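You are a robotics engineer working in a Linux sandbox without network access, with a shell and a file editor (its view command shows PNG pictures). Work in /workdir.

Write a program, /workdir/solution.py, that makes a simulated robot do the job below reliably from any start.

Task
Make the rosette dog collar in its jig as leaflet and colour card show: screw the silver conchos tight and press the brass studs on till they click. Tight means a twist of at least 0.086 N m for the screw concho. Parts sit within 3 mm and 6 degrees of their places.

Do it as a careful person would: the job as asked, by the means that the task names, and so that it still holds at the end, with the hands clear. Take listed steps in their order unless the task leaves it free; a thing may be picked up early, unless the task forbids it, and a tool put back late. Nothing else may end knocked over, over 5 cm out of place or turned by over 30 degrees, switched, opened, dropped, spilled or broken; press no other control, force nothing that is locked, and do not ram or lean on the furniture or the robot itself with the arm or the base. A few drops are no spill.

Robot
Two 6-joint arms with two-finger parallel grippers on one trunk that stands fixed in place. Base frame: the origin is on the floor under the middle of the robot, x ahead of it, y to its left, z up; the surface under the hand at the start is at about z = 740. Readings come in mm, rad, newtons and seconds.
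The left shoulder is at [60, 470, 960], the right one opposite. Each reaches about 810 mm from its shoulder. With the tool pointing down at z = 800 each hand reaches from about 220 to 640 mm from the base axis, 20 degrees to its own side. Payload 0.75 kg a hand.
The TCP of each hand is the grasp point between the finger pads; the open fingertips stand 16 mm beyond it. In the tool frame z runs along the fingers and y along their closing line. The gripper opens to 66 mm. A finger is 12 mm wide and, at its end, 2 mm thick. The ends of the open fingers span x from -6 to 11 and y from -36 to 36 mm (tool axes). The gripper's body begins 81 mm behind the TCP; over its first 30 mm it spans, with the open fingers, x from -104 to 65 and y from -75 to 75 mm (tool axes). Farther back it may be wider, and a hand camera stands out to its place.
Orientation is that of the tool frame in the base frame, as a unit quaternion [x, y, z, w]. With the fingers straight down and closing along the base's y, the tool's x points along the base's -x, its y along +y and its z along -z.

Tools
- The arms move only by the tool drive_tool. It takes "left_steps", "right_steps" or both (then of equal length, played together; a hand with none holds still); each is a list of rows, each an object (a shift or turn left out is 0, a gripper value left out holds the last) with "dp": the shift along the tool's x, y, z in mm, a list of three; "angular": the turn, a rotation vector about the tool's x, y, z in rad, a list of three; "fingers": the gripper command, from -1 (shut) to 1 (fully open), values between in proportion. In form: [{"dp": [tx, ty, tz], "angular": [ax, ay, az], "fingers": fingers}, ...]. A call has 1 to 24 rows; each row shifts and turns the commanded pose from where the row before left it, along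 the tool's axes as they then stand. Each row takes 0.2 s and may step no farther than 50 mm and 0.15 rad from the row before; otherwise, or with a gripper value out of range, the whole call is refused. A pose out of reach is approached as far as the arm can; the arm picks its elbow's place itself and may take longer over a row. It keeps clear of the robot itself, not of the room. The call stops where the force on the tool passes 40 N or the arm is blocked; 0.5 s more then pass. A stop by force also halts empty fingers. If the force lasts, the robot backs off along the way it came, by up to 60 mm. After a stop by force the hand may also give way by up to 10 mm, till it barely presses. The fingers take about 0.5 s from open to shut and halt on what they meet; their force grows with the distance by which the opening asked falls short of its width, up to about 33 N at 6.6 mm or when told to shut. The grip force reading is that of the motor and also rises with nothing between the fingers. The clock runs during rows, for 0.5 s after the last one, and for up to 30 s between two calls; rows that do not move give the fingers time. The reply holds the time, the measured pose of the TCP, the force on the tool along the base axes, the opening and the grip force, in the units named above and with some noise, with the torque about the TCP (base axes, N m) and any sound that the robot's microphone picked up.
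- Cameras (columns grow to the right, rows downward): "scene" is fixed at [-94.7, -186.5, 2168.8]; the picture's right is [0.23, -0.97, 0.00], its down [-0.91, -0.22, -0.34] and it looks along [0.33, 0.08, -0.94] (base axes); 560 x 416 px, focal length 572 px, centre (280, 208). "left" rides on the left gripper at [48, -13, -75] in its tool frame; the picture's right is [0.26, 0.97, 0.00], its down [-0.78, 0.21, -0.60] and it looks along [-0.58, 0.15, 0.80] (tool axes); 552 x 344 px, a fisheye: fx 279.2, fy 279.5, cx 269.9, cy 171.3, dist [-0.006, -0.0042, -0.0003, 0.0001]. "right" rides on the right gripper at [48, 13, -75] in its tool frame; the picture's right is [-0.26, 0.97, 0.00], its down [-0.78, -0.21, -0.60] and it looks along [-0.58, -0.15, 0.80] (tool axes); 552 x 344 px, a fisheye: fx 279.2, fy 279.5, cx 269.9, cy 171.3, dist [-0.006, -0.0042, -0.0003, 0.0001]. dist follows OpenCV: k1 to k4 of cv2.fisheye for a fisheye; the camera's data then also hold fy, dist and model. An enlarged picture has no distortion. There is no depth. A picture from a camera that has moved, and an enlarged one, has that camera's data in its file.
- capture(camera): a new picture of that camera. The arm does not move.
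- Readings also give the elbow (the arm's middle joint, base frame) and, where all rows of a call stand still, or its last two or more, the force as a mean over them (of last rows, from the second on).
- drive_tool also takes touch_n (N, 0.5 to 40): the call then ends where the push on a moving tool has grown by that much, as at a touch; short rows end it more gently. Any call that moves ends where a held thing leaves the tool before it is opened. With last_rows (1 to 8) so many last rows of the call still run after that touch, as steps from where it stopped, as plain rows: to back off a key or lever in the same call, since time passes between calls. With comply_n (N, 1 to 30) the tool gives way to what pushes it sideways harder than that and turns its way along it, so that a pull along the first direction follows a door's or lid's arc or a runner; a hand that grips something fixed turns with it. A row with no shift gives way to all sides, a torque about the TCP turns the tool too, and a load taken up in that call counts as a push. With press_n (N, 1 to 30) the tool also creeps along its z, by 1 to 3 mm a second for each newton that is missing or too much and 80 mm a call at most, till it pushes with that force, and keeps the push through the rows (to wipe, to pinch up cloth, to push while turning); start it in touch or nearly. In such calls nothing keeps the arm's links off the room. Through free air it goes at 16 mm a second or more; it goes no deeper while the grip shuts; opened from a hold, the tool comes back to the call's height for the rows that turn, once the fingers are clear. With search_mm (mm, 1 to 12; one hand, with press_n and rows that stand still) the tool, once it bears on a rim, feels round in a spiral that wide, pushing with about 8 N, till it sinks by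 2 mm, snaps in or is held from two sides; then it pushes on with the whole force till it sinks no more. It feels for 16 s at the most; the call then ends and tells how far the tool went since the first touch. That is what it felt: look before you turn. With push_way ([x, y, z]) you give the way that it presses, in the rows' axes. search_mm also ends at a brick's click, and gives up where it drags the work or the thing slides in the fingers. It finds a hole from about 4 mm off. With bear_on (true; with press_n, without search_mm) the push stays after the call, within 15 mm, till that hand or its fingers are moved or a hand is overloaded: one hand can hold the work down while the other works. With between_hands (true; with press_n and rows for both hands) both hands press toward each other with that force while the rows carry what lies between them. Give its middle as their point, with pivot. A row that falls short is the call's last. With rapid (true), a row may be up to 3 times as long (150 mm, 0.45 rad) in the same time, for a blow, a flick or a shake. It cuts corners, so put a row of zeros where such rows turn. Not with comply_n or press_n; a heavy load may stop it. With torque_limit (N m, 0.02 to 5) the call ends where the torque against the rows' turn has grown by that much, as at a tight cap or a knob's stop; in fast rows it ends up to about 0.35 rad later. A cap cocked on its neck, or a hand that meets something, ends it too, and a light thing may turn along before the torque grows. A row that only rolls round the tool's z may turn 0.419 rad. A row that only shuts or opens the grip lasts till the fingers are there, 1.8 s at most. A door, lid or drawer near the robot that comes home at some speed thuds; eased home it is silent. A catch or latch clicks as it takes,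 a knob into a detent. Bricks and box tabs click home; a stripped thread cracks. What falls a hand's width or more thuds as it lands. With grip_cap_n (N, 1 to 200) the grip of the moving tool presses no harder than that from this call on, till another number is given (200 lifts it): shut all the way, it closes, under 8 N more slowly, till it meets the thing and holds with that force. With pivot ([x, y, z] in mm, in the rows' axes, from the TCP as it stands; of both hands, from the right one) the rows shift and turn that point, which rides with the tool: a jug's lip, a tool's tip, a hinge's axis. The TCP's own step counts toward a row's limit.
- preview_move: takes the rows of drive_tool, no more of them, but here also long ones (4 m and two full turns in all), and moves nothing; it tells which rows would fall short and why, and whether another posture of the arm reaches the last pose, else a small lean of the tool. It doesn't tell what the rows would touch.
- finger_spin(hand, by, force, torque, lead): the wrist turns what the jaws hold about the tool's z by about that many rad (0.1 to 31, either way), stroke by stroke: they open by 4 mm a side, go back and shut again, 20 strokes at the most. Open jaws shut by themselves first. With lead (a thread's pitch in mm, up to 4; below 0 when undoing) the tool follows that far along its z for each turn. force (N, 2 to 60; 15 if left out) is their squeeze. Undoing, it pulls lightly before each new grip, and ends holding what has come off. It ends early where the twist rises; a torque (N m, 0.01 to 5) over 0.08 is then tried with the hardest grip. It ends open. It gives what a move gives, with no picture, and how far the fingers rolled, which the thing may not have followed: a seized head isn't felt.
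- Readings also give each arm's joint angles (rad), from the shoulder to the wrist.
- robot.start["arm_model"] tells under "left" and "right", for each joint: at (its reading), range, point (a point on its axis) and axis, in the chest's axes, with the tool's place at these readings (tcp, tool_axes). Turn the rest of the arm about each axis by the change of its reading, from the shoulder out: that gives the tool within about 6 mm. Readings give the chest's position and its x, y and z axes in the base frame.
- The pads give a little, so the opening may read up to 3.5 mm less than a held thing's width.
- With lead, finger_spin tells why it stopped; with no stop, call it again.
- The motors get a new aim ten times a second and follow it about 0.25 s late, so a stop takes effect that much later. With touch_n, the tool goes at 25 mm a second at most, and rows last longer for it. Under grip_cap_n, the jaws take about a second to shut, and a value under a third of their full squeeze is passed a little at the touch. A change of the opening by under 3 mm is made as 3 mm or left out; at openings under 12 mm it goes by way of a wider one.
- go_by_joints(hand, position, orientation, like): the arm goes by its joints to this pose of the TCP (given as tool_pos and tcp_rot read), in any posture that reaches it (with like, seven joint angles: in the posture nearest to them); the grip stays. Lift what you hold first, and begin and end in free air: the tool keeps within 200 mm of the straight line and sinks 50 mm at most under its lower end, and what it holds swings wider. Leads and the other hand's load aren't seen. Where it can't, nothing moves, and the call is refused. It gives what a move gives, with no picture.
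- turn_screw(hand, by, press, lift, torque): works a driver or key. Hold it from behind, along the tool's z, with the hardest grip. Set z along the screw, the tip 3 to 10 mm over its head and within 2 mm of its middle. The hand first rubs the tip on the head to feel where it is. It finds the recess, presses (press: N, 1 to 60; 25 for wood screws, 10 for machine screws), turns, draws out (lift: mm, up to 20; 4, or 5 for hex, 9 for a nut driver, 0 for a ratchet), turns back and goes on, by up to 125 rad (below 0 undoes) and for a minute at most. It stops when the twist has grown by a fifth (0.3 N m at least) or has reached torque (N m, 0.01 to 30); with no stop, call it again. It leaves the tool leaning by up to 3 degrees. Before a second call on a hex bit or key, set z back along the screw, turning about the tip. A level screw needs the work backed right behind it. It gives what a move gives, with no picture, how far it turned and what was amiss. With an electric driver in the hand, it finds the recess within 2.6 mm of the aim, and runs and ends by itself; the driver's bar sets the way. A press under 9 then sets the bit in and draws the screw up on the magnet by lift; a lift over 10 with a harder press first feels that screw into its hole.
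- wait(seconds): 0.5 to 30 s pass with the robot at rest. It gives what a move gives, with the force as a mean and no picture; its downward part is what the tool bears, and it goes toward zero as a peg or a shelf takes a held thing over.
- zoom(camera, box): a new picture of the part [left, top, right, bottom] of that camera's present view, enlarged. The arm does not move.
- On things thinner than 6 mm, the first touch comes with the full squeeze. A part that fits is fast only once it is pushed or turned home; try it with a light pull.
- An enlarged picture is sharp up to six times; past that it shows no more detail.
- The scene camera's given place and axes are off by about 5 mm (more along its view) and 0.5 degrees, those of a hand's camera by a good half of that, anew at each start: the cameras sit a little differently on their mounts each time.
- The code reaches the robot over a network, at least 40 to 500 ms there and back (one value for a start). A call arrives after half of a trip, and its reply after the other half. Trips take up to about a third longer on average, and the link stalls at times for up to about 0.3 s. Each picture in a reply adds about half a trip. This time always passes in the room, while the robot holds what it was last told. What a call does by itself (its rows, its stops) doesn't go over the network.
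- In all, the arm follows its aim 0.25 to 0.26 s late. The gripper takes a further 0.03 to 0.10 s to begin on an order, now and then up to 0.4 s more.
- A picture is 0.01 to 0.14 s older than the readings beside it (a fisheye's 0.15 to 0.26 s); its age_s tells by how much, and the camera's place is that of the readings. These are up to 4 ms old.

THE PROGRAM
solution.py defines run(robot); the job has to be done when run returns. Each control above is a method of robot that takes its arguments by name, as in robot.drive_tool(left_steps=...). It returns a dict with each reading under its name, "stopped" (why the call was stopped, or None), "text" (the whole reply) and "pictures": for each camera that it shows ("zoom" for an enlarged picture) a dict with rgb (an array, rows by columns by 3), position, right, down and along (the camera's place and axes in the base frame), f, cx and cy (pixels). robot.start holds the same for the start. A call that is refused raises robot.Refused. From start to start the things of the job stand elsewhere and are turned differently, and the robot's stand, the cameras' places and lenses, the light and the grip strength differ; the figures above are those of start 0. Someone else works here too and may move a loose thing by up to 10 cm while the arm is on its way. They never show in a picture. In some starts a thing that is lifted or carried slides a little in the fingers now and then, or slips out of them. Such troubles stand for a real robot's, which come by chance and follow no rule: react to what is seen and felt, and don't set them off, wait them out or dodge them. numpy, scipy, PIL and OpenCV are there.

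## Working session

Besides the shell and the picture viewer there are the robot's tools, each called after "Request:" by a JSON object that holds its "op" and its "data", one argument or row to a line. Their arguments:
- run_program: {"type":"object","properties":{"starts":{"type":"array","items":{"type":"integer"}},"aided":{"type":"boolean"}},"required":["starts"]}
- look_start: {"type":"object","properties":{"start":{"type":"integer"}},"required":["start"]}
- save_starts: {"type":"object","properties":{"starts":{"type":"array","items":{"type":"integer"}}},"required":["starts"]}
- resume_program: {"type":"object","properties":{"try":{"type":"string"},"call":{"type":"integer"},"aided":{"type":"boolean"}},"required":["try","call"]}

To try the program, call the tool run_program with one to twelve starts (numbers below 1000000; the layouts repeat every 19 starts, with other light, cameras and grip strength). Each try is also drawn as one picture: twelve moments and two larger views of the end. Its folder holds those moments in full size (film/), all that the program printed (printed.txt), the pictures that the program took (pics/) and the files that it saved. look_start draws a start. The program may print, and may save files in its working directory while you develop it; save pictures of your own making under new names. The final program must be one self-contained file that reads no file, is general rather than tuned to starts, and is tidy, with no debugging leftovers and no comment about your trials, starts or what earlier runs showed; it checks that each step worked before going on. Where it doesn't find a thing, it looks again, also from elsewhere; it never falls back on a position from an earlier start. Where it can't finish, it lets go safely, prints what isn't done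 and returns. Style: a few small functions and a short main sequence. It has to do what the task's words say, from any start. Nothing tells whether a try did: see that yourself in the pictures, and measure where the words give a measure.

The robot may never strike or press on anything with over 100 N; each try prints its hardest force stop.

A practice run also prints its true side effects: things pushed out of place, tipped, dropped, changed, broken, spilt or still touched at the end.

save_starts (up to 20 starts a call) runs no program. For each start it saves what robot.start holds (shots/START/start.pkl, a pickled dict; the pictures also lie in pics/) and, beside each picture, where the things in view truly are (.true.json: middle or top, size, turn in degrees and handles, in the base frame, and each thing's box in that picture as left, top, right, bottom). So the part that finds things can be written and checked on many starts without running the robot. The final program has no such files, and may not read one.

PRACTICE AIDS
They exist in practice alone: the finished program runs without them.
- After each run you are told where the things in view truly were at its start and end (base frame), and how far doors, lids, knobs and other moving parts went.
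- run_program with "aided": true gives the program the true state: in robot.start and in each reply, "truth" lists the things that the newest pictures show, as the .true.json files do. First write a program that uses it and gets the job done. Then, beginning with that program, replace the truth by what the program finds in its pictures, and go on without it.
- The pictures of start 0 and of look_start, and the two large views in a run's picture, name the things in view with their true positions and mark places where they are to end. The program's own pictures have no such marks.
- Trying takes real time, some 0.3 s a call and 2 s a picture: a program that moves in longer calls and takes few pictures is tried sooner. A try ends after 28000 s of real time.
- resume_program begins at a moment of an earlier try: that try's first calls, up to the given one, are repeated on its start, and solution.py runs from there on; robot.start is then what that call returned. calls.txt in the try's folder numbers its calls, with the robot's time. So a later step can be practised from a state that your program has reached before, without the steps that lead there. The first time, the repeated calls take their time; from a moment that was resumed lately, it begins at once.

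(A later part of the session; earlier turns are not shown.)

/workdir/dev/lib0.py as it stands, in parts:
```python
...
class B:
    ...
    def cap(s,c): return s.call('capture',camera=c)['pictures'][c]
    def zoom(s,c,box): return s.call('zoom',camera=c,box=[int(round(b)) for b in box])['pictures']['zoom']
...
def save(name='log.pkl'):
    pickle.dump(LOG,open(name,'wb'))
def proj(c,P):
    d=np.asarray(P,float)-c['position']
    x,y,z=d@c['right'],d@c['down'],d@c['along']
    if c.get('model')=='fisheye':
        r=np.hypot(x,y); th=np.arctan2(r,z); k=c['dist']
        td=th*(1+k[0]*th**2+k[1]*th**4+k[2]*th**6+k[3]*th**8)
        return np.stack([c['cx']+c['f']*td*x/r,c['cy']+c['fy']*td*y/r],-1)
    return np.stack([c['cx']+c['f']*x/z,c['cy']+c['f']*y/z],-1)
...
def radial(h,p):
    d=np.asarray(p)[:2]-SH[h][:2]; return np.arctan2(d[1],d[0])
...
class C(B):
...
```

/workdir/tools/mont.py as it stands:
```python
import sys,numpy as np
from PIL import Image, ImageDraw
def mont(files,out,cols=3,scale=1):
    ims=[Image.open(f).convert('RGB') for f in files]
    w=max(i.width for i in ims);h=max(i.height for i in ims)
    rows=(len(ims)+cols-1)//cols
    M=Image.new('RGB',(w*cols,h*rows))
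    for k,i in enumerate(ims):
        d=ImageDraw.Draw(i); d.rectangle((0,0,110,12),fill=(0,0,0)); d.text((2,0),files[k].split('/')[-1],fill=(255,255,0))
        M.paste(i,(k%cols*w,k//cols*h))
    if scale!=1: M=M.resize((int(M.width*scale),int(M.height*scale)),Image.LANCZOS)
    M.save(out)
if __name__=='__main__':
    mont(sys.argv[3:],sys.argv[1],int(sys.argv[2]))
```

Request:
{"op": "run_program", "data": {
  "starts": [8],
  "aided": true
}}

```text
start 8: the program ran to its end; ended at 29 s after 33 calls; force stops 0; side effects: none; picture: runs/008_start8/film.png
truly, at the start (base frame, mm): face strap middle [518.0, -7.0, 756.0], turned -89.0 degrees; large leather rosette middle [498.0, 324.0, 760.0], turned -86.0 degrees; large leather rosette middle [503.0, 266.0, 760.0], turned -86.0 degrees; large leather rosette middle [494.0, 382.0, 760.0], turned -86.0 degrees; small leather rosette middle [443.0, 262.0, 760.0], turned -86.0 degrees; small leather rosette middle [434.0, 377.0, 760.0], turned -86.0 degrees; small leather rosette middle [438.0, 319.0, 760.0], turned -86.0 degrees; screw concho middle [532.0, -299.0, 745.0], turned -35.0 degrees; screw concho middle [452.0, -113.0, 745.0], turned 28.0 degrees; screw concho middle [412.0, -196.0, 745.0], turned 39.0 degrees; brass stud middle [385.0, -58.0, 746.0], turned 134.0 degrees; brass stud middle [440.0, 92.0, 746.0], turned 132.0 degrees; brass stud middle [670.0, -139.0, 746.0], turned 78.0 degrees; brass stud middle [479.0, -274.0, 746.0], turned 138.0 degrees; brass stud middle [412.0, 137.0, 746.0], turned -52.0 degrees; brass stud middle [468.0, 55.0, 746.0], turned -8.0 degrees
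truly, at the end (base frame, mm): face strap middle [518.0, -7.0, 756.0], turned -89.0 degrees; large leather rosette middle [498.0, 324.0, 760.0], turned -86.0 degrees; large leather rosette middle [503.0, 266.0, 760.0], turned -86.0 degrees; large leather rosette middle [494.0, 382.0, 760.0], turned -86.0 degrees; small leather rosette middle [443.0, 262.0, 760.0], turned -86.0 degrees; small leather rosette middle [434.0, 377.0, 760.0], turned -86.0 degrees; small leather rosette middle [438.0, 319.0, 760.0], turned -86.0 degrees; screw concho middle [532.0, -299.0, 745.0], turned -35.0 degrees; screw concho middle [452.0, -113.0, 745.0], turned 28.0 degrees; screw concho middle [412.0, -196.0, 745.0], turned 39.0 degrees; brass stud middle [385.0, -58.0, 746.0], turned 134.0 degrees; brass stud middle [440.0, 92.0, 746.0], turned 132.0 degrees; brass stud middle [670.0, -139.0, 746.0], turned 78.0 degrees; brass stud middle [479.0, -274.0, 746.0], turned 138.0 degrees; brass stud middle [412.0, 137.0, 746.0], turned -52.0 degrees; brass stud middle [468.0, 55.0, 746.0], turned -8.0 degrees
 0.0, 0.0], [0.0, 1.0, 0.0], [0.0, 0.0, 1.0]]
 t 3.2 cmd [450. 200. 900.] err [-1.4 -0.6 -0.6] [0.21 0.51 0.11] F [1.3, -1.1, 5.1] T [0.04, 0.23, 0.08] q [0.609 0.312 1.731 0.    0.806 0.003]
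 t 5.1 cmd [580. 100. 815.] err [-5.3  5.4 -9.7] [1.16 1.33 0.25] F [-12.7, 8.9, 2.9] T [0.16, 0.23, 0.02] q [ 0.618  0.822  1.264 -0.009  0.473  0.009]
 t 6.3 cmd [585. 100. 800.] err [ -6.4   2.6 -10.2] [ 1.06  1.25 -0.14] F [-14.0, 9.2, 3.5] T [0.16, 0.13, -0.02] q [ 0.618  0.866  1.237 -0.007  0.457  0.005]
 t 8.2 cmd [500. 150. 860.] err [ -3.3   3.7 -24. ] [1.28 2.21 0.21] F [11.6, -7.8, -5.5] T [-0.11, -0.23, -0.06] q [ 0.625  0.532  1.663  0.007  0.468 -0.005]
 t 9.7 cmd [440.  92. 800.] err [-1.2  1.1 -1.5] [ 0.34  0.23 -0.09] F [3.2, -2.1, 4.4] T [0.16, 0.21, 0.01] q [ 0.782  0.574  1.801  0.007  0.162 -0.009]
 t 10.9 cmd [440.  92. 785.] err [-1.9  1.5 -2.3] [ 0.31  0.36 -0.23] F [1.4, -1.0, 4.3] T [0.17, 0.21, 0.03] q [ 0.784  0.613  1.803  0.017  0.126 -0.021]
 t 12.8 cmd [440. 200. 860.] err [ -3.8   1.4 -17.5] [ 1.25  1.53 -0.21] F [8.1, -7.3, -6.2] T [-0.1, -0.24, -0.03] q [ 0.621  0.321  2.011 -0.005  0.323  0.   ]
 t 14.3 cmd [500. 280. 810.] err [-2.  -1.8 -2.3] [ 0.38  0.31 -0.28] F [2.2, -1.5, 4.7] T [0.06, 0.26, 0.06] q [ 0.415  0.431  2.044 -0.058  0.065  0.056]
 t 16.6 cmd [440. 200. 900.] err [-2.   3.1 -6.9] [0.32 0.62 0.23] F [-10.7, 8.3, -0.9] T [-0.11, -0.25, -0.02] q [0.614 0.457 1.487 0.002 1.21  0.   ]
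 t 19.1 cmd [440. 200. 900.] err [-2.3  1.9 -6.5] [0.53 0.91 0.12] F [-5.6, 4.8, 0.9] T [-0.01, 0.06, 0.04] q [0.616 0.463 1.48  0.002 1.218 0.   ]
 t 19.1 [437.7 201.9 893.5] [  0.2   1.  -35.3] F [-5.6, 4.8, 0.9] T [-0.01, 0.06, 0.04] w 15.9 0.1
 t 21.5 cmd [400. 400. 950.] err [ -0.7  -1.5 -12.4] [ 0.41  1.8  -0.07] F [10.8, -3.7, -0.6] T [-0.05, -0.24, -0.04] q [ 0.209  0.059  1.918 -0.002  1.196  0.005]
 t 24.0 cmd [ 452. -113.  850.] err [-1.  -1.9  3. ] [-0.22  0.34  0.07] F [-7.8, -7.3, 2.9] T [-0.25, 0.3, -0.06] q [ 0.737  0.44   1.812  0.005  0.286 -0.007]
 t 25.4 cmd [ 452. -113.  785.] err [3.4 2.9 8.3] [ 0.43 -0.54 -0.1 ] F [3.7, 2.2, 5.0] T [-0.24, 0.3, -0.06] q [ 0.738  0.586  1.813 -0.01   0.119  0.012]
 t 27.1 cmd [ 452. -113.  900.] err [ -2.2  -3.3 -15.8] [-1.33  1.37 -0.22] F [-2.1, -2.5, -6.2] T [0.19, -0.27, 0.0] q [ 0.738  0.48   1.518 -0.003  0.829  0.003]
 t 28.6 cmd [ 560. -100.  880.] err [-3.8 -0.5  2.2] [-0.3   0.59  0.25] F [-11.8, -8.1, 1.6] T [-0.29, 0.25, 0.0] q [ 0.639  0.651  1.314  0.007  0.578 -0.007]
```

```bash
cd /workdir; head -12 runs/008_start8/printed.txt; python3 tools/mont.py /tmp/m.png 3 runs/008_start8/pics/*zoom.png
```

```text
t: 3.2
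left_tool_pos: [448.6, 199.4, 899.4]
left_tcp_rot: [0.294, 0.945, -0.044, 0.138]
left_force: [1.3, -1.1, 5.1]
left_wrist_torque: [0.04, 0.23, 0.08]
left_grip_width: 66.0
left_gripper_force: 0.0
left_joint angles: [0.609, 0.312, 0.0, 1.731, 0.0, 0.806, 0.003]
left_elbow: [182.0, 385.0, 1227.0]
right_tool_pos: [300.6, -298.1, 997.8]
right_tcp_rot: [0.001, 1.0, -0.003, -0.007]
right_force: [8.3, 6.6, 2.5]
```

View /tmp/m.png

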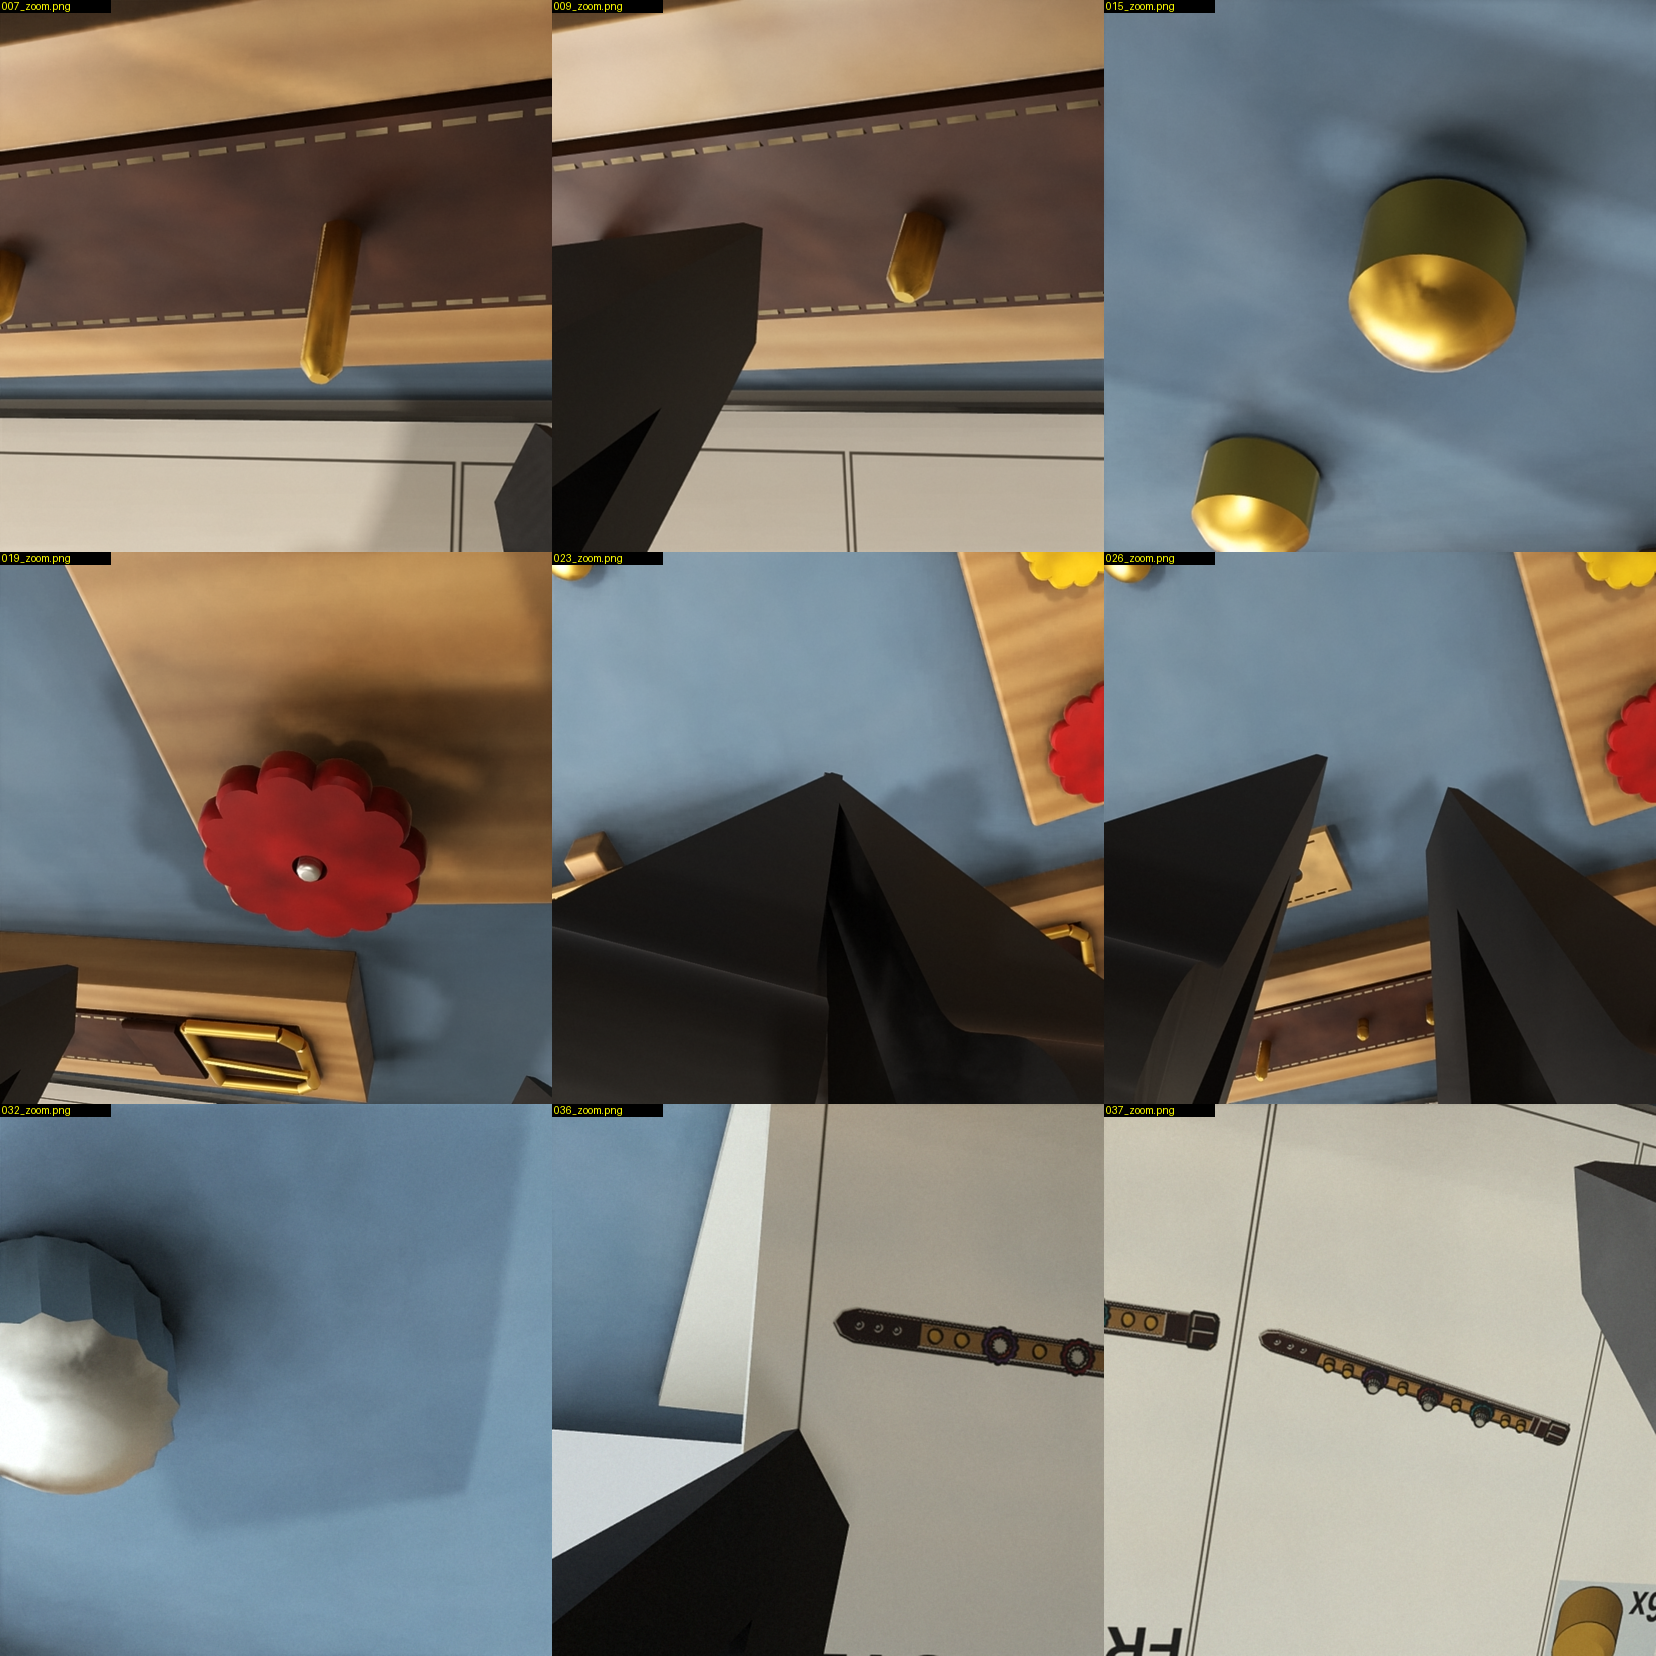

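```bash
cd /workdir; cat > dev/fit0.py <<'E'
import sys; sys.path.insert(0,'/workdir/dev')
from lib0 import *; from kin import *
from scipy.ndimage import map_coordinates, gaussian_filter1d
from scipy.optimize import least_squares
np.set_printoptions(linewidth=200,suppress=True,precision=2)
def chans(c):
    I=cv2.GaussianBlur(c['rgb'].astype(np.float32),(0,0),0.7)+4
    return {'warm':(I[...,0]-I[...,2])/(I[...,0]+I[...,2])*2,'lum':np.log(I.sum(2)),'grn':np.log(I[...,1]),'max':I.max(2),'rgb':I,
            'yel':np.log(I[...,1]/I[...,2])*2}
def moved(c,x,piv):
    R=rv(x[3:]); d=dict(c)
    d['position']=piv+R@(c['position']-piv)+x[:3]
    for k in ('right','down','along'): d[k]=R@c[k]
    return d
POSTS=np.array([152,125,85,42.5,0,-42.5,-85,-125,-152])
def model(g,J,cam):
    zr,zc,hl,hs,rp,wi,wc,wo,y1,y0=g
    E=[]
    def line(a,b,n,out,ch,sg,step=4):
        a=np.array(a,float);b=np.array(b,float);t=(b-a)/np.linalg.norm(b-a)
        for p in np.linspace(a,b,n): E.append((J+p,t,np.array(out,float),ch,sg))
    line([-wo,-260,740],[-wo,240,740],80,[-1,0,0],'warm',-1)
    line([-wi,-220,zr],[-wi,180,zr],80,[1,0,0],'grn',-1)
    line([wc,-220,zc],[wc,180,zc],80,[1,0,0],'grn',1)
    line([wo,-260,zr],[wo,240,zr],80,[1,0,0],'warm',-1)
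    if cam[1]<J[1]+y1: line([-27,y1,zr],[27,y1,zr],10,[0,1,0],'warm',-1)
    else: line([-27,y1,740],[27,y1,740],10,[0,1,0],'warm',-1)
    line([-27,y0,zr],[27,y0,zr],10,[0,-1,0],'warm',-1)
    for i,y in enumerate(POSTS):
        v=J+[0,y,0]-cam; v[2]=0; v/=np.linalg.norm(v); s=np.array([-v[1],v[0],0])
        h=hl if i in (2,4,6) else hs
        for sg in (1,-1): line(np.array([0,y,zc+3])+sg*rp*s,np.array([0,y,zc+min(h-2.5,10)])+sg*rp*s,5,sg*s,'yel',-1)
    return E
def measure(c,ch,E,rng):
    P=np.array([e[0] for e in E]); T=np.array([e[1] for e in E]); O=np.array([e[2] for e in E])
    uv=proj(c,P); t=proj(c,P+T*0.5)-uv; n=np.c_[-t[:,1],t[:,0]]; n/=np.linalg.norm(n,axis=1)[:,None]
    n*=np.sign(((proj(c,P+O*0.5)-uv)*n).sum(1))[:,None]
    s=np.arange(-rng-3,rng+3.01,0.5); H,W=c['rgb'].shape[:2]
    S=uv[:,None]+s[None,:,None]*n[:,None]
    ok=(S[...,0].min(1)>1)&(S[...,0].max(1)<W-2)&(S[...,1].min(1)>1)&(S[...,1].max(1)<H-2)&((P-c['position'])@c['along']>10)
    out=np.zeros(len(E)); 
    for i,e in enumerate(E):
        if not ok[i]: continue
        pr=map_coordinates(ch[e[3]],[S[i,:,1],S[i,:,0]],order=1)*e[4]
        d=gaussian_filter1d(pr,1.0,order=1)*2
        d2=d[6:-6]*(1-0.4*(s[6:-6]/rng)**2)
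        k=np.argmax(d2)+6
        w=map_coordinates(ch['warm'],[S[i,[k-4,k+4],1],S[i,[k-4,k+4],0]],order=1)
        mx=map_coordinates(ch['max'],[S[i,[k-5,k+5],1],S[i,[k-5,k+5],0]],order=1)
        good=d[k]>0.06 and k not in (6,len(s)-7) and w.max()>0.35
        if e[3]=='warm': good&=w[1]<0.0 and mx[1]>40
        if e[3]=='grn': good&=w.min()>0.15
        if e[3]=='yel': good&=w.min()>0.2
        ok[i]=good
        if good: out[i]=s[k]+0.5*0.5*(d[k-1]-d[k+1])/min(-1e-9,d[k-1]-2*d[k]+d[k+1])
    return ok,uv+out[:,None]*n,n
def track(c,piv,g,J,x=None,rngs=(16,10,6,4,3)):
    ch=chans(c); x=np.zeros(6) if x is None else x
    k=max(1,c['f']/279/2)
    for rng in rngs:
        cc=moved(c,x,piv); E=model(g,J,cc['position']); ok,m,n=measure(cc,ch,E,round(rng*k))
        P=np.array([e[0] for e in E])[ok]
        f=lambda x:np.r_[((proj(moved(c,x,piv),P)-m[ok])*n[ok]).sum(1),x[:3]/10,x[3:]/0.1]
        r=least_squares(f,x,loss='cauchy',f_scale=rng*k/5,x_scale=[1,1,1,.01,.01,.01]); x=r.x
    return x,ok,m,n,np.median(abs(r.fun))
E
cat > /tmp/c.py <<'E'
import sys; sys.path.insert(0,'/workdir/dev')
from fit0 import *
L=pickle.load(open('/workdir/runs/007_start8/log.pkl','rb'))
V=[]
for n,k,r in L:
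    if n=='drive_tool': last=r
    if n=='capture': V.append((r['pictures']['left'],np.array(last['left_tool_pos']),last))
J=np.array([589,16,0.]); g=np.array([752,753,20,10,2,16,15,30,244.5,-265.5])
ims=[]; X=[]
for i,(c,p,last) in enumerate(V[:19]):
    best=None
    for x0 in ([0,0,0,0,0,0],[0,0,0,.04,0,0],[0,0,0,0,-.04,0],[0,0,0,0.03,-.03,0])+((X[-1],) if X else ()):
        o=track(c,p,g,J,np.array(x0,float))
        sc=o[1].sum()/(o[4]+0.3)
        if best is None or sc>best[0]: best=(sc,o)
    x,ok,m,n,res=best[1]; X.append(x)
    print(i,p,x[:3],np.degrees(x[3:]),ok.sum(),round(res,2))
    im=c['rgb'].copy(); cc=moved(c,x,p)
    for e,o in zip(model(g,J,cc['position']),ok):
        cv2.circle(im,tuple(np.round(proj(cc,e[0])).astype(int)),1,(0,255,0) if o else (255,0,0),-1)
    ims.append(im)
pickle.dump(X,open('/tmp/X.pkl','wb'))
ims=[ims[i] for i in (0,3,5,7,11,14)]
cv2.imwrite('/tmp/m.png',np.vstack([np.hstack(ims[:3]),np.hstack(ims[3:])])[...,::-1])
E
python3 /tmp/c.py
```

```text
0 [476.5 150.9 902.8] [ 4.36 -6.04 -0.88] [-1.19  0.1   2.92] 222 0.25
1 [498.8 102.8 862.4] [ 2.74 -6.54 -0.4 ] [-1.49  0.57  2.87] 263 0.41
2 [537.4 100.7 832.1] [ 1.25 -7.03 -3.04] [-1.38 -0.41  3.17] 230 0.33
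3 [577.1 100.4 812.5] [-0.49 -5.9  -2.05] [-2.08 -0.36  2.7 ] 244 0.36
4 [580.9   1.2 812.1] [-0.65 -5.95 -2.18] [-2.21  0.18  2.76] 196 0.43
5 [576.5  82.9 787.8] [ -2.66 -10.03  -2.79] [-2.25 -0.44  1.89] 242 0.39
6 [578.8  79.5 812. ] [ 1.23 -3.47 -4.55] [-0.91 -0.5   3.57] 129 0.4
7 [558.4 168.3 814.1] [ 0.71 -6.09 -4.52] [-0.18 -1.48  3.26] 138 0.3
8 [556.9 172.4 795.4] [-0.07 -8.13 -3.05] [-1.27 -0.72  2.55] 174 0.6
9 [556.5 170.9 805.4] [ 2.37 -3.51 -3.95] [-0.81 -0.97  3.16] 182 0.36
10 [557.  172.2 797.8] [-0.67 -5.06 -0.73] [-2.48 -0.47  2.42] 216 0.57
11 [450.   61.1 812.4] [ 2.44 -3.59 -1.25] [-1.61 -0.21  2.34] 228 0.42
12 [448.3  62.5 793.1] [-0.89 -7.29 -2.14] [-1.77 -0.69  2.9 ] 134 0.22
13 [397.9 102.3 881.9] [ 3.46 -9.45  0.55] [-0.54  0.05  3.24] 235 0.36
14 [401.9 198.2 940.4] [ 7.13 -4.64 -1.88] [-1.1  -0.53  2.79] 276 0.14
15 [442.  246.2 836.1] [  1.68 -12.68   0.65] [ 0.66 -0.18  4.05] 67 0.2
16 [420.3 -19.  830.8] [ 0.45 -2.78 -3.29] [-2.32 -0.58  2.1 ] 166 0.31
17 [497.7  99.6 842.6] [ 2.63 -5.4  -0.53] [-1.65  0.41  2.68] 262 0.41
18 [578.5  60.3 806.8] [-1.03 -5.63 -1.63] [-2.21  0.12  2.66] 224 0.42
```

View /tmp/m.png

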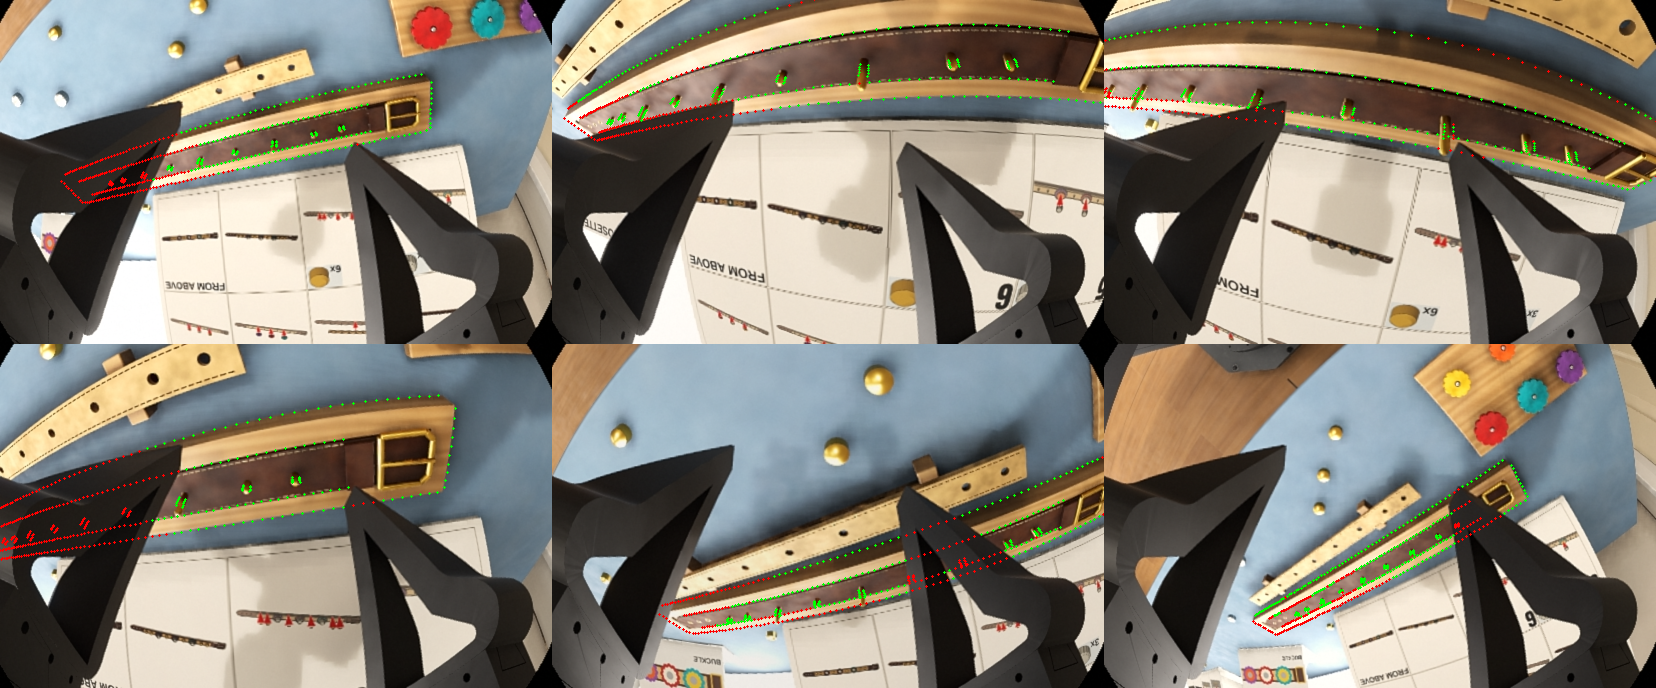

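```bash
cd /workdir; cat > /tmp/d.py <<'E'
import sys; sys.path.insert(0,'/workdir/dev')
from fit0 import *
def views(f):
    V=[]
    for n,k,r in pickle.load(open(f,'rb')):
        if n=='drive_tool': last=r
        if n=='capture' and 'left' in r['pictures']: V.append((r['pictures']['left'],np.array(last['left_tool_pos']),last))
        if n=='zoom' and k['camera']=='left': V.append((r['pictures']['zoom'],np.array(last['left_tool_pos']),last))
    return V
V=views('/workdir/runs/007_start8/log.pkl'); X=pickle.load(open('/tmp/X.pkl','rb'))
idx=[0,1,2,3,4,5,6,7,8,9,10,11,13,14,17,18]
W=[V[i] for i in idx]; X=[X[i] for i in idx]
V8=views('/workdir/runs/008_start8/log.pkl'); W+=V8[:4]; X+=[X[3]]*4
J=np.array([589,16,0.]); g=np.array([752,753,20,10,2,16,15,30,244.5,-265.5])
free=[0,1,4,5,6,7,8,9]
for it in range(3):
    M=[track(c,p,g,J,x,rngs=(4,3) if it else (8,4,3)) for (c,p,_),x in zip(W,X)]
    def f(z):
        gg=g.copy(); gg[free]=z[:len(free)]; out=[]
        for i,((c,p,_),(x,ok,m,n,_)) in enumerate(zip(W,M)):
            cc=moved(c,z[len(free)+6*i:][:6],p); P=np.array([e[0] for e in model(gg,J,moved(c,x,p)['position'])])[ok]
            out.append(((proj(cc,P)-m[ok])*n[ok]).sum(1)); out.append((z[len(free)+6*i:][:6]-x)/[3,3,3,.03,.03,.03])
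        return out
    z=np.r_[g[free],np.concatenate([m[0] for m in M])]
    o=f(z); from scipy.sparse import lil_matrix
    S=lil_matrix((sum(map(len,o)),len(z))); a=0
    for i,b in enumerate(o): S[a:a+len(b),:len(free)]=1; S[a:a+len(b),len(free)+6*(i//2):len(free)+6*(i//2)+6]=1; a+=len(b)
    r=least_squares(lambda z:np.concatenate(f(z)),z,jac_sparsity=S,loss='cauchy',f_scale=0.4,x_scale='jac',max_nfev=15)
    g[free]=r.x[:len(free)]; X=list(r.x[len(free):].reshape(-1,6)); print(g,np.median(abs(r.fun)))
for (c,p,l),x in zip(W,X):
    R=Rot.from_quat(l['left_tcp_rot']).as_matrix()
    print(p,x[:3],np.degrees(x[3:]),'tool',R.T@x[:3],np.degrees(R.T@x[3:]))
pickle.dump((g,W,X),open('/tmp/G.pkl','wb'))
ims=[]
for i in (17,19):
    c,p,_=W[i]; cc=moved(c,X[i],p); im=c['rgb'].copy()
    for e in model(g,J,cc['position']): cv2.circle(im,tuple(np.round(proj(cc,e[0])).astype(int)),1,(0,255,0),-1)
    for y in (85,42.5):
      for z in range(752,778):
        uv=proj(cc,J+[0,y,z]); cv2.circle(im,tuple(np.round(uv).astype(int)),1,(255,0,0) if z%5 else (0,0,255),-1)
        if z%5==0: cv2.putText(im,str(z),(int(uv[0])+30,int(uv[1])+4),0,0.4,(0,0,255))
    ims.append(im)
cv2.imwrite('/tmp/m.png',np.hstack(ims)[...,::-1])
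E
time python3 /tmp/d.py
```

```text
[ 751.99  753.06   20.     10.      1.51   15.86   15.54   30.28  244.13 -265.5 ] 0.26261403651036913
[ 752.    753.05   20.     10.      1.42   15.78   15.78   30.46  244.16 -265.5 ] 0.23208841236801547
[ 752.01  753.06   20.     10.      1.41   15.74   15.92   30.55  244.33 -265.5 ] 0.2284979263643066
[476.5 150.9 902.8] [ 1.58 -4.99 -2.25] [-1.5  -0.86  2.83] tool [-3.83 -3.03  2.93] [ 0.19 -1.59 -2.91]
[498.8 102.8 862.4] [ 0.76 -5.49 -1.03] [-1.79 -0.23  2.73] tool [-3.5  -3.73  2.37] [ 0.23 -1.33 -2.98]
[537.4 100.7 832.1] [ 0.24 -5.77 -1.32] [-1.84 -0.27  2.72] tool [-2.83 -4.43  2.74] [ 0.05 -1.34 -3.01]
[577.1 100.4 812.5] [-0.74 -5.73 -1.12] [-2.09 -0.17  2.59] tool [-1.81 -5.08  2.35] [ 0.1  -1.37 -3.04]
[580.9   1.2 812.1] [-1.11 -5.91 -0.66] [-2.17  0.58  2.72] tool [-2.06 -5.14  2.42] [-0.08 -1.01 -3.38]
[576.5  82.9 787.8] [-3.47 -9.25 -1.82] [-2.47 -0.42  1.64] tool [ 2.16 -9.8   0.6 ] [ 1.13 -0.88 -2.63]
[578.8  79.5 812. ] [ 1.36 -2.88 -2.53] [-1.05  0.5   3.38] tool [-1.29 -0.15  3.85] [-1.05 -0.69 -3.35]
[558.4 168.3 814.1] [-0.07 -5.15 -2.74] [-1.02 -1.29  2.91] tool [-2.35 -4.44  2.97] [-0.05 -1.64 -2.91]
[556.9 172.4 795.4] [-0.87 -7.62 -2.65] [-1.71 -1.14  2.4 ] tool [ 1.31 -7.67  2.28] [ 1.08 -1.13 -2.75]
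[556.5 170.9 805.4] [ 1.95 -3.68 -2.33] [-0.77 -0.6   3.22] tool [-3.46 -0.04  3.29] [-0.93 -1.02 -3.07]
[557.  172.2 797.8] [-0.78 -5.66 -0.51] [-2.38 -0.59  2.37] tool [-1.56 -5.27  1.67] [ 0.17 -1.74 -2.93]
[450.   61.1 812.4] [ 1.05 -5.35 -0.32] [-1.31 -0.31  2.87] tool [-4.53 -2.96  0.73] [ 0.41 -1.15 -2.93]
[397.9 102.3 881.9] [  1.63 -10.41  -1.17] [-0.41 -0.59  3.45] tool [ -3.04 -10.13   0.83] [ 0.42 -0.55 -3.46]
[401.9 198.2 940.4] [ 2.67 -5.07 -6.12] [-1.1  -1.9   2.82] tool [-5.81 -0.38  6.03] [-0.98 -1.96 -2.82]
[497.7  99.6 842.6] [ 0.72 -5.27 -1.09] [-1.81 -0.41  2.64] tool [-3.4  -3.57  2.28] [ 0.22 -1.48 -2.86]
[578.5  60.3 806.8] [-1.27 -5.6  -1.03] [-2.35  0.15  2.47] tool [-1.41 -5.18  2.28] [ 0.15 -1.34 -3.13]
[578.6 102.6 789.8] [-1.36 -5.96 -1.09] [-2.05 -0.39  2.65] tool [-1.36 -5.65  2.18] [-0.25 -1.49 -3.01]
[578.6 102.6 789.8] [ 6.01 -8.96 -9.33] [-2.29 -4.74  2.28] tool [-3.29 -3.86 13.33] [-1.99 -5.19 -1.44]
[578.6 102.6 789.8] [-1.03 -6.24 -1.28] [-1.99 -0.32  2.71] tool [-1.62 -5.69  2.58] [-0.29 -1.4  -3.06]
[578.6 102.6 789.8] [  5.63 -14.01  -8.92] [-2.36 -4.42  2.26] tool [-5.7  -8.2  14.41] [-1.78 -4.97 -1.55]
real	0m18.616s
user	0m18.694s
sys	0m0.108s
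```

View /tmp/m.png

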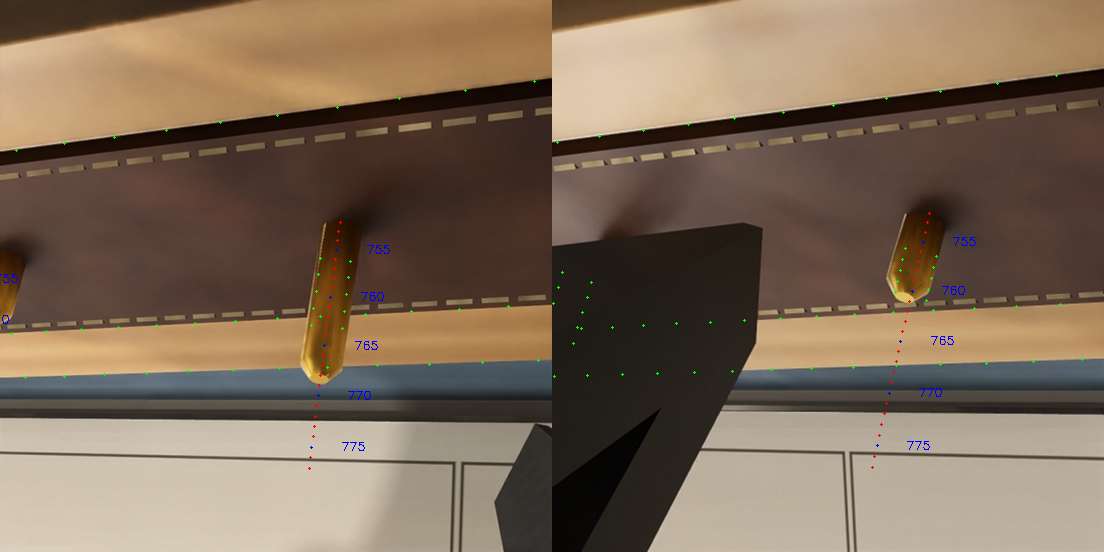

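```bash
cd /workdir; cat > /tmp/e.py <<'E'
import sys; sys.path.insert(0,'/workdir/dev')
from fit0 import *
g,W,X=pickle.load(open('/tmp/G.pkl','rb'))
V=[]
for n,k,r in pickle.load(open('/workdir/runs/007_start8/log.pkl','rb')):
    if n=='drive_tool': last=r
    if n=='capture': V.append((r['pictures']['left'],np.array(last['left_tool_pos']),last))
J=np.array([589,16,0.]); x=X[15]
az=radial('left',[580,60]); Rz=rv([0,0,az])
for c,p,l in V[18:]:
    x,ok,m,n,res=track(c,p,g,J,x,rngs=(4,3,3))
    print(Rz.T@(p-[580,60,805]),'err rtz',Rz.T@x[:3],np.degrees(Rz.T@x[3:]),np.delete(l['left_joint angles'],2)*1000)
E
python3 /tmp/e.py
```

```text
[-1.36 -0.69  1.8 ] err rtz [ 2.41 -5.2  -1.  ] [-1.91 -1.36  2.46] [ 668.  911. 1098.    3.  515.   -2.]
[ 3.49 -0.56  2.5 ] err rtz [ 2.31 -5.32 -0.73] [-1.83 -1.43  2.43] [ 668.  925. 1070.    2.  522.    0.]
[ 7.41 -0.52  2.2 ] err rtz [ 2.36 -4.92 -1.35] [-1.91 -1.25  2.48] [ 668.  942. 1037.    2.  539.    0.]
[ 5.37 -0.35 -1.9 ] err rtz [ 2.57 -5.14 -0.85] [-1.86 -1.33  2.47] [ 668.  942. 1049.    2.  531.    0.]
[ -1.58  -0.1  -12.2 ] err rtz [ 3.93 -5.07  0.77] [-1.81 -1.72  2.41] [ 667.  941. 1082.    2.  517.   -2.]
[ -6.26   0.03 -18.9 ] err rtz [ 2.72 -5.53 -0.63] [-1.57 -1.17  2.89] [ 667.  939. 1107.    2.  503.   -2.]
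[-11.79   0.26 -23.  ] err rtz [ 3.51 -5.33 -0.79] [-1.51 -1.44  2.8 ] [ 667.  930. 1138.    3.  487.   -2.]
[ -8.73   0.25 -17.8 ] err rtz [ 2.44 -5.21 -1.76] [-1.49 -1.31  2.78] [ 667.  929. 1126.    2.  494.   -2.]
[-3.4   0.12 -9.1 ] err rtz [ 2.39 -5.37 -1.17] [-1.63 -1.19  2.7 ] [ 667.  929. 1098.    2.  508.   -2.]
[-1.62  3.18 -6.9 ] err rtz [ 2.65 -5.68 -0.87] [-1.76 -1.53  2.44] [ 661.  929. 1093.    9.  511.  -12.]
[-1.46  7.51 -6.5 ] err rtz [ 2.56 -5.49 -0.96] [-1.78 -1.32  2.5 ] [ 654.  929. 1091.   17.  511.  -26.]
[-1.27  5.49 -6.  ] err rtz [ 2.69 -4.57 -0.92] [-1.77 -1.52  2.47] [ 658.  929. 1091.   12.  511.  -19.]
[-1.22  1.71 -6.1 ] err rtz [ 2.56 -4.89 -1.01] [-1.79 -1.56  2.44] [ 665.  929. 1091.    3.  511.   -5.]
[-1.04 -1.59 -6.4 ] err rtz [ 2.84 -5.03 -1.15] [-1.83 -1.61  2.38] [ 672.  929. 1091.   -5.  511.    9.]
[-1.07 -5.43 -5.8 ] err rtz [ 2.46 -5.14 -0.77] [-1.86 -1.49  2.42] [ 677.  929. 1091.  -14.  511.   21.]
[-1.1  -5.07 -5.8 ] err rtz [ 2.45 -5.42 -0.64] [-1.89 -1.39  2.46] [ 677.  929. 1091.  -12.  511.   17.]
[-1.07 -1.23 -6.2 ] err rtz [ 2.81 -5.11 -0.86] [-1.78 -1.57  2.41] [ 670.  929. 1091.   -3.  511.    3.]
[-1.77 -0.5  -6.2 ] err rtz [ 2.7  -5.46 -1.12] [-1.74 -1.61  2.4 ] [ 668.  929. 1089.   -2.  517.    2.]
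[-2.75 -0.39 -6.8 ] err rtz [ 2.66 -5.43 -0.86] [-1.72 -1.54  2.45] [ 668.  927. 1089.   -2.  525.    2.]
[-2.38 -0.22 -5.7 ] err rtz [ 2.64 -4.83 -1.05] [-1.79 -1.63  2.37] [ 668.  927. 1089.   -2.  524.    2.]
[-0.52 -0.15 -4.5 ] err rtz [ 2.57 -5.27 -0.88] [-1.78 -1.29  2.54] [ 668.  927. 1087.    0.  513.    2.]
[ 0.14 -0.02 -4.2 ] err rtz [ 2.69 -4.97 -1.01] [-1.83 -1.48  2.43] [ 668.  927. 1089.    0.  508.    2.]
[ 1.42 -0.03 -3.7 ] err rtz [ 2.65 -5.2  -0.92] [-1.81 -1.52  2.39] [ 668.  927. 1089.    0.  499.    2.]
[ 1.08  0.09 -4.3 ] err rtz [ 2.96 -5.13 -0.9 ] [-1.85 -1.63  2.36] [ 667.  929. 1089.    0.  501.    2.]
[-0.31  0.39 -5.7 ] err rtz [ 2.7  -5.27 -0.88] [-1.8  -1.46  2.46] [ 667.  929. 1089.    0.  508.    2.]
```

```bash
cd /workdir; cat >> dev/fit0.py <<'E'
def gn(f,z,h,scale,iters=8,nprior=0):
    z=np.array(z,float)
    for _ in range(iters):
        r=f(z); Jm=np.array([(f(z+np.eye(len(z))[i]*h[i])-r)/h[i] for i in range(len(z))]).T
        w=1/(1+(r/scale)**2)
        if nprior: w[-nprior:]=1
        H=Jm.T@(Jm*w[:,None]); z-=np.linalg.solve(H+1e-9*np.eye(len(z)),Jm.T@(w*r))
    return z,r,np.sqrt(np.diag(np.linalg.inv(H+1e-9*np.eye(len(z)))))
E
cat > /tmp/f.py <<'E'
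import sys; sys.path.insert(0,'/workdir/dev')
from fit0 import *
g,W,X=pickle.load(open('/tmp/G.pkl','rb'))
J=np.array([589,16,0.]); g[4]=1.7
own=list(range(16))+[16]*4; X=X[:17]
free=[0,1,5,6,7,8,9]; nf=len(free)
for it in range(4):
    M=[]
    for i,(c,p,_) in enumerate(W):
        cc=moved(c,X[own[i]],p); M.append(measure(cc,chans(c),model(g,J,cc['position']),(3 if it else 5) if c['f']<300 else (8 if it>1 else 16))+(cc['position'],))
    cache={}
    def f(z):
        gg=g.copy(); gg[free]=z[:nf]; out=[]
        for i,((c,p,_),(ok,m,n,cp)) in enumerate(zip(W,M)):
            x=z[nf+6*own[i]:][:6]; key=(i,gg.tobytes())
            if key not in cache: cache[key]=np.array([e[0] for e in model(gg,J,cp)])[ok]
            out.append(((proj(moved(c,x,p),cache[key])-m[ok])*n[ok]).sum(1)*(1 if c['f']<300 else 0.6))
        return np.concatenate(out)
    z,r,sd=gn(f,np.r_[g[free],np.concatenate(X)],np.r_[[1e-3]*nf,[1e-3,1e-3,1e-3,1e-5,1e-5,1e-5]*17],0.5,4)
    g[free]=z[:nf]; X=list(z[nf:].reshape(-1,6)); print(g,np.median(abs(r)),sd[:nf]*0.4)
for (c,p,l),x in zip(W,X): print(p,x[:3],np.degrees(x[3:]))
pickle.dump((g,W,X),open('/tmp/G2.pkl','wb'))
ims=[]
for i in (17,19):
    c,p,_=W[i]; cc=moved(c,X[16],p); im=c['rgb'].copy()
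    for e in model(g,J,cc['position']): cv2.circle(im,tuple(np.round(proj(cc,e[0])).astype(int)),1,(0,255,0),-1)
    for y in (85,42.5):
      for z in range(752,778):
        uv=proj(cc,J+[0,y,z]); cv2.circle(im,tuple(np.round(uv).astype(int)),1,(255,0,0) if z%5 else (0,0,255),-1)
        if z%5==0: cv2.putText(im,str(z),(int(uv[0])+30,int(uv[1])+4),0,0.4,(0,0,255))
    print(c['f']/np.linalg.norm(J+[0,85 if i==17 else 42.5,765]-cc['position']))
    ims.append(im)
cv2.imwrite('/tmp/m.png',np.hstack(ims)[...,::-1])
E
time python3 /tmp/f.py
```

```text
[ 755.15  756.18   20.     10.      1.7    17.62   14.73   29.8   243.79 -265.5 ] 0.22568593645418755 [    0.15     0.17     0.13     0.14     0.06     0.16 12649.11]
[ 755.49  756.61   20.     10.      1.7    17.95   14.43   29.74  243.4  -265.5 ] 0.21627600503513789 [    0.15     0.17     0.14     0.14     0.06     0.17 12649.11]
[ 755.65  756.84   20.     10.      1.7    18.07   14.25   29.67  243.26 -265.5 ] 0.21154997182065288 [    0.15     0.18     0.14     0.15     0.06     0.17 12649.11]
[ 755.71  756.92   20.     10.      1.7    18.16   14.18   29.67  243.22 -265.5 ] 0.20776701978299544 [    0.16     0.18     0.15     0.15     0.06     0.17 12649.11]
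[476.5 150.9 902.8] [-4.99 -6.26 -6.13] [-1.31 -3.5   2.98]
[498.8 102.8 862.4] [-3.86 -6.19 -2.78] [-1.67 -2.57  2.85]
[537.4 100.7 832.1] [-3.13 -5.92 -2.8 ] [-1.85 -3.16  2.71]
[577.1 100.4 812.5] [-3.76 -5.64 -0.75] [-2.11 -3.43  2.58]
[580.9   1.2 812.1] [-3.91 -5.96 -0.07] [-2.28 -2.61  2.6 ]
[576.5  82.9 787.8] [-4.49 -9.21 -0.25] [-2.41 -2.43  1.7 ]
[578.8  79.5 812. ] [-2.87 -2.46 -3.18] [-1.33 -4.26  3.33]
[558.4 168.3 814.1] [-3.37 -5.53 -4.25] [-0.71 -5.01  3.08]
[556.9 172.4 795.4] [-2.75 -8.   -2.61] [-1.43 -3.95  2.63]
[556.5 170.9 805.4] [-1.08 -3.74 -4.52] [-0.97 -4.84  3.19]
[557.  172.2 797.8] [-2.39 -5.91  0.98] [-2.17 -2.29  2.4 ]
[450.   61.1 812.4] [-1.63 -5.92 -3.9 ] [-1.39 -2.76  2.97]
[397.9 102.3 881.9] [ -3.21 -12.5   -6.09] [-0.21 -2.72  3.82]
[401.9 198.2 940.4] [ -4.13  -5.23 -13.5 ] [-1.2  -4.36  2.76]
[497.7  99.6 842.6] [-3.15 -6.38 -2.29] [-1.64 -2.61  2.86]
[578.5  60.3 806.8] [-3.79 -5.51  0.07] [-2.27 -2.62  2.53]
[578.6 102.6 789.8] [-2.7  -5.84  0.62] [-2.16 -2.45  2.5 ]
9.338854771117944
9.578273391842346
real	0m7.285s
user	0m9.019s
sys	0m0.104s
```

View /tmp/m.png

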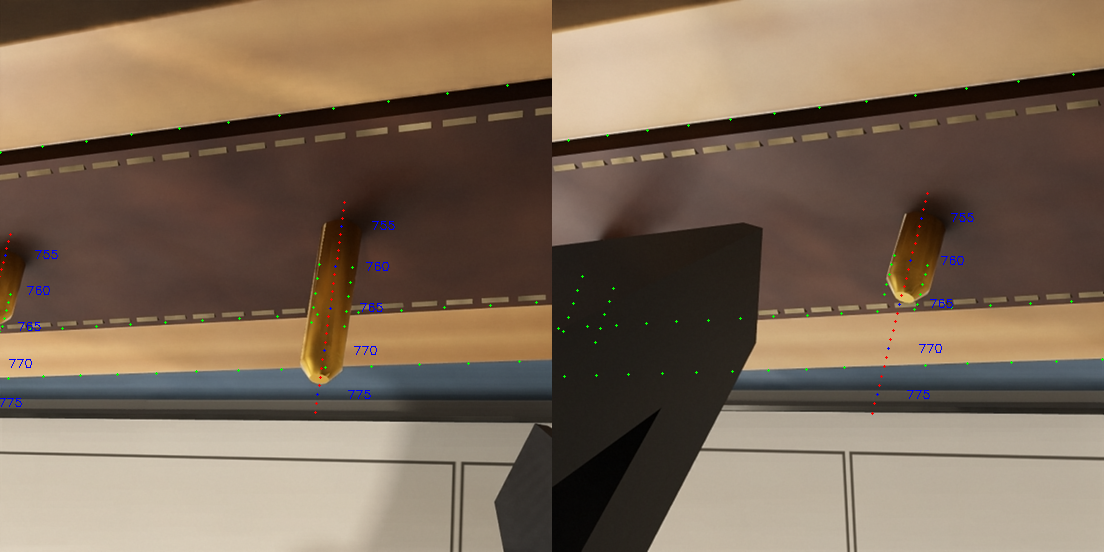

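```bash
cd /workdir; cat > dev/e4.py <<'E'
def run(robot):
    b=C(robot)
    sc=b.cap('scene')
    for uv in [(165,298),(200,268),(238,240)]:
        b.zc('scene',*uv,6)
    b.zc('scene',140,200,2)
    save()
E
cat dev/lib0.py dev/e4.py > solution.py
```

```text
(no output)
```

Request:
{"op": "run_program", "data": {
  "starts": [2],
  "aided": true
}}

```text
start 2: the program ran to its end; ended at 2 s after 5 calls; force stops 0; side effects: none; picture: runs/009_start2/film.png
truly, at the start (base frame, mm): face strap middle [507.0, 35.0, 756.0], turned -87.0 degrees; large leather rosette middle [489.0, 305.0, 760.0], turned -92.0 degrees; large leather rosette middle [488.0, 247.0, 760.0], turned -92.0 degrees; large leather rosette middle [491.0, 363.0, 760.0], turned -92.0 degrees; small leather rosette middle [428.0, 249.0, 760.0], turned -92.0 degrees; small leather rosette middle [431.0, 365.0, 760.0], turned -92.0 degrees; small leather rosette middle [429.0, 307.0, 760.0], turned -92.0 degrees; screw concho middle [412.0, -36.0, 745.0], turned -126.0 degrees; screw concho middle [428.0, -282.0, 745.0], turned 111.0 degrees; screw concho middle [596.0, -427.0, 745.0], turned 110.0 degrees; brass stud middle [430.0, 45.0, 746.0], turned 66.0 degrees; brass stud middle [610.0, 303.0, 746.0], turned -113.0 degrees; brass stud middle [451.0, 177.0, 746.0], turned 142.0 degrees; brass stud middle [529.0, -201.0, 746.0], turned 125.0 degrees; brass stud middle [494.0, -177.0, 746.0], turned 156.0 degrees; rosette board middle [459.0, 306.0, 752.0], turned -92.0 degrees
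truly, at the end (base frame, mm): face strap middle [507.0, 35.0, 756.0], turned -87.0 degrees; large leather rosette middle [489.0, 305.0, 760.0], turned -92.0 degrees; large leather rosette middle [488.0, 247.0, 760.0], turned -92.0 degrees; large leather rosette middle [491.0, 363.0, 760.0], turned -92.0 degrees; small leather rosette middle [428.0, 249.0, 760.0], turned -92.0 degrees; small leather rosette middle [431.0, 365.0, 760.0], turned -92.0 degrees; small leather rosette middle [429.0, 307.0, 760.0], turned -92.0 degrees; screw concho middle [412.0, -36.0, 745.0], turned -126.0 degrees; screw concho middle [428.0, -282.0, 745.0], turned 111.0 degrees; screw concho middle [596.0, -427.0, 745.0], turned 110.0 degrees; brass stud middle [430.0, 45.0, 746.0], turned 66.0 degrees; brass stud middle [610.0, 303.0, 746.0], turned -113.0 degrees; brass stud middle [451.0, 177.0, 746.0], turned 142.0 degrees; brass stud middle [529.0, -201.0, 746.0], turned 125.0 degrees; brass stud middle [494.0, -177.0, 746.0], turned 156.0 degrees; rosette board middle [459.0, 306.0, 752.0], turned -92.0 degrees
```

```bash
cd /workdir; python3 -c "
import sys; sys.path.insert(0,'tools')
from mont import mont; import glob
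mont(sorted(glob.glob('runs/009_start2/pics/*zoom.png')),'/tmp/m.png',2,1.5)"
```

```text
(no output)
```

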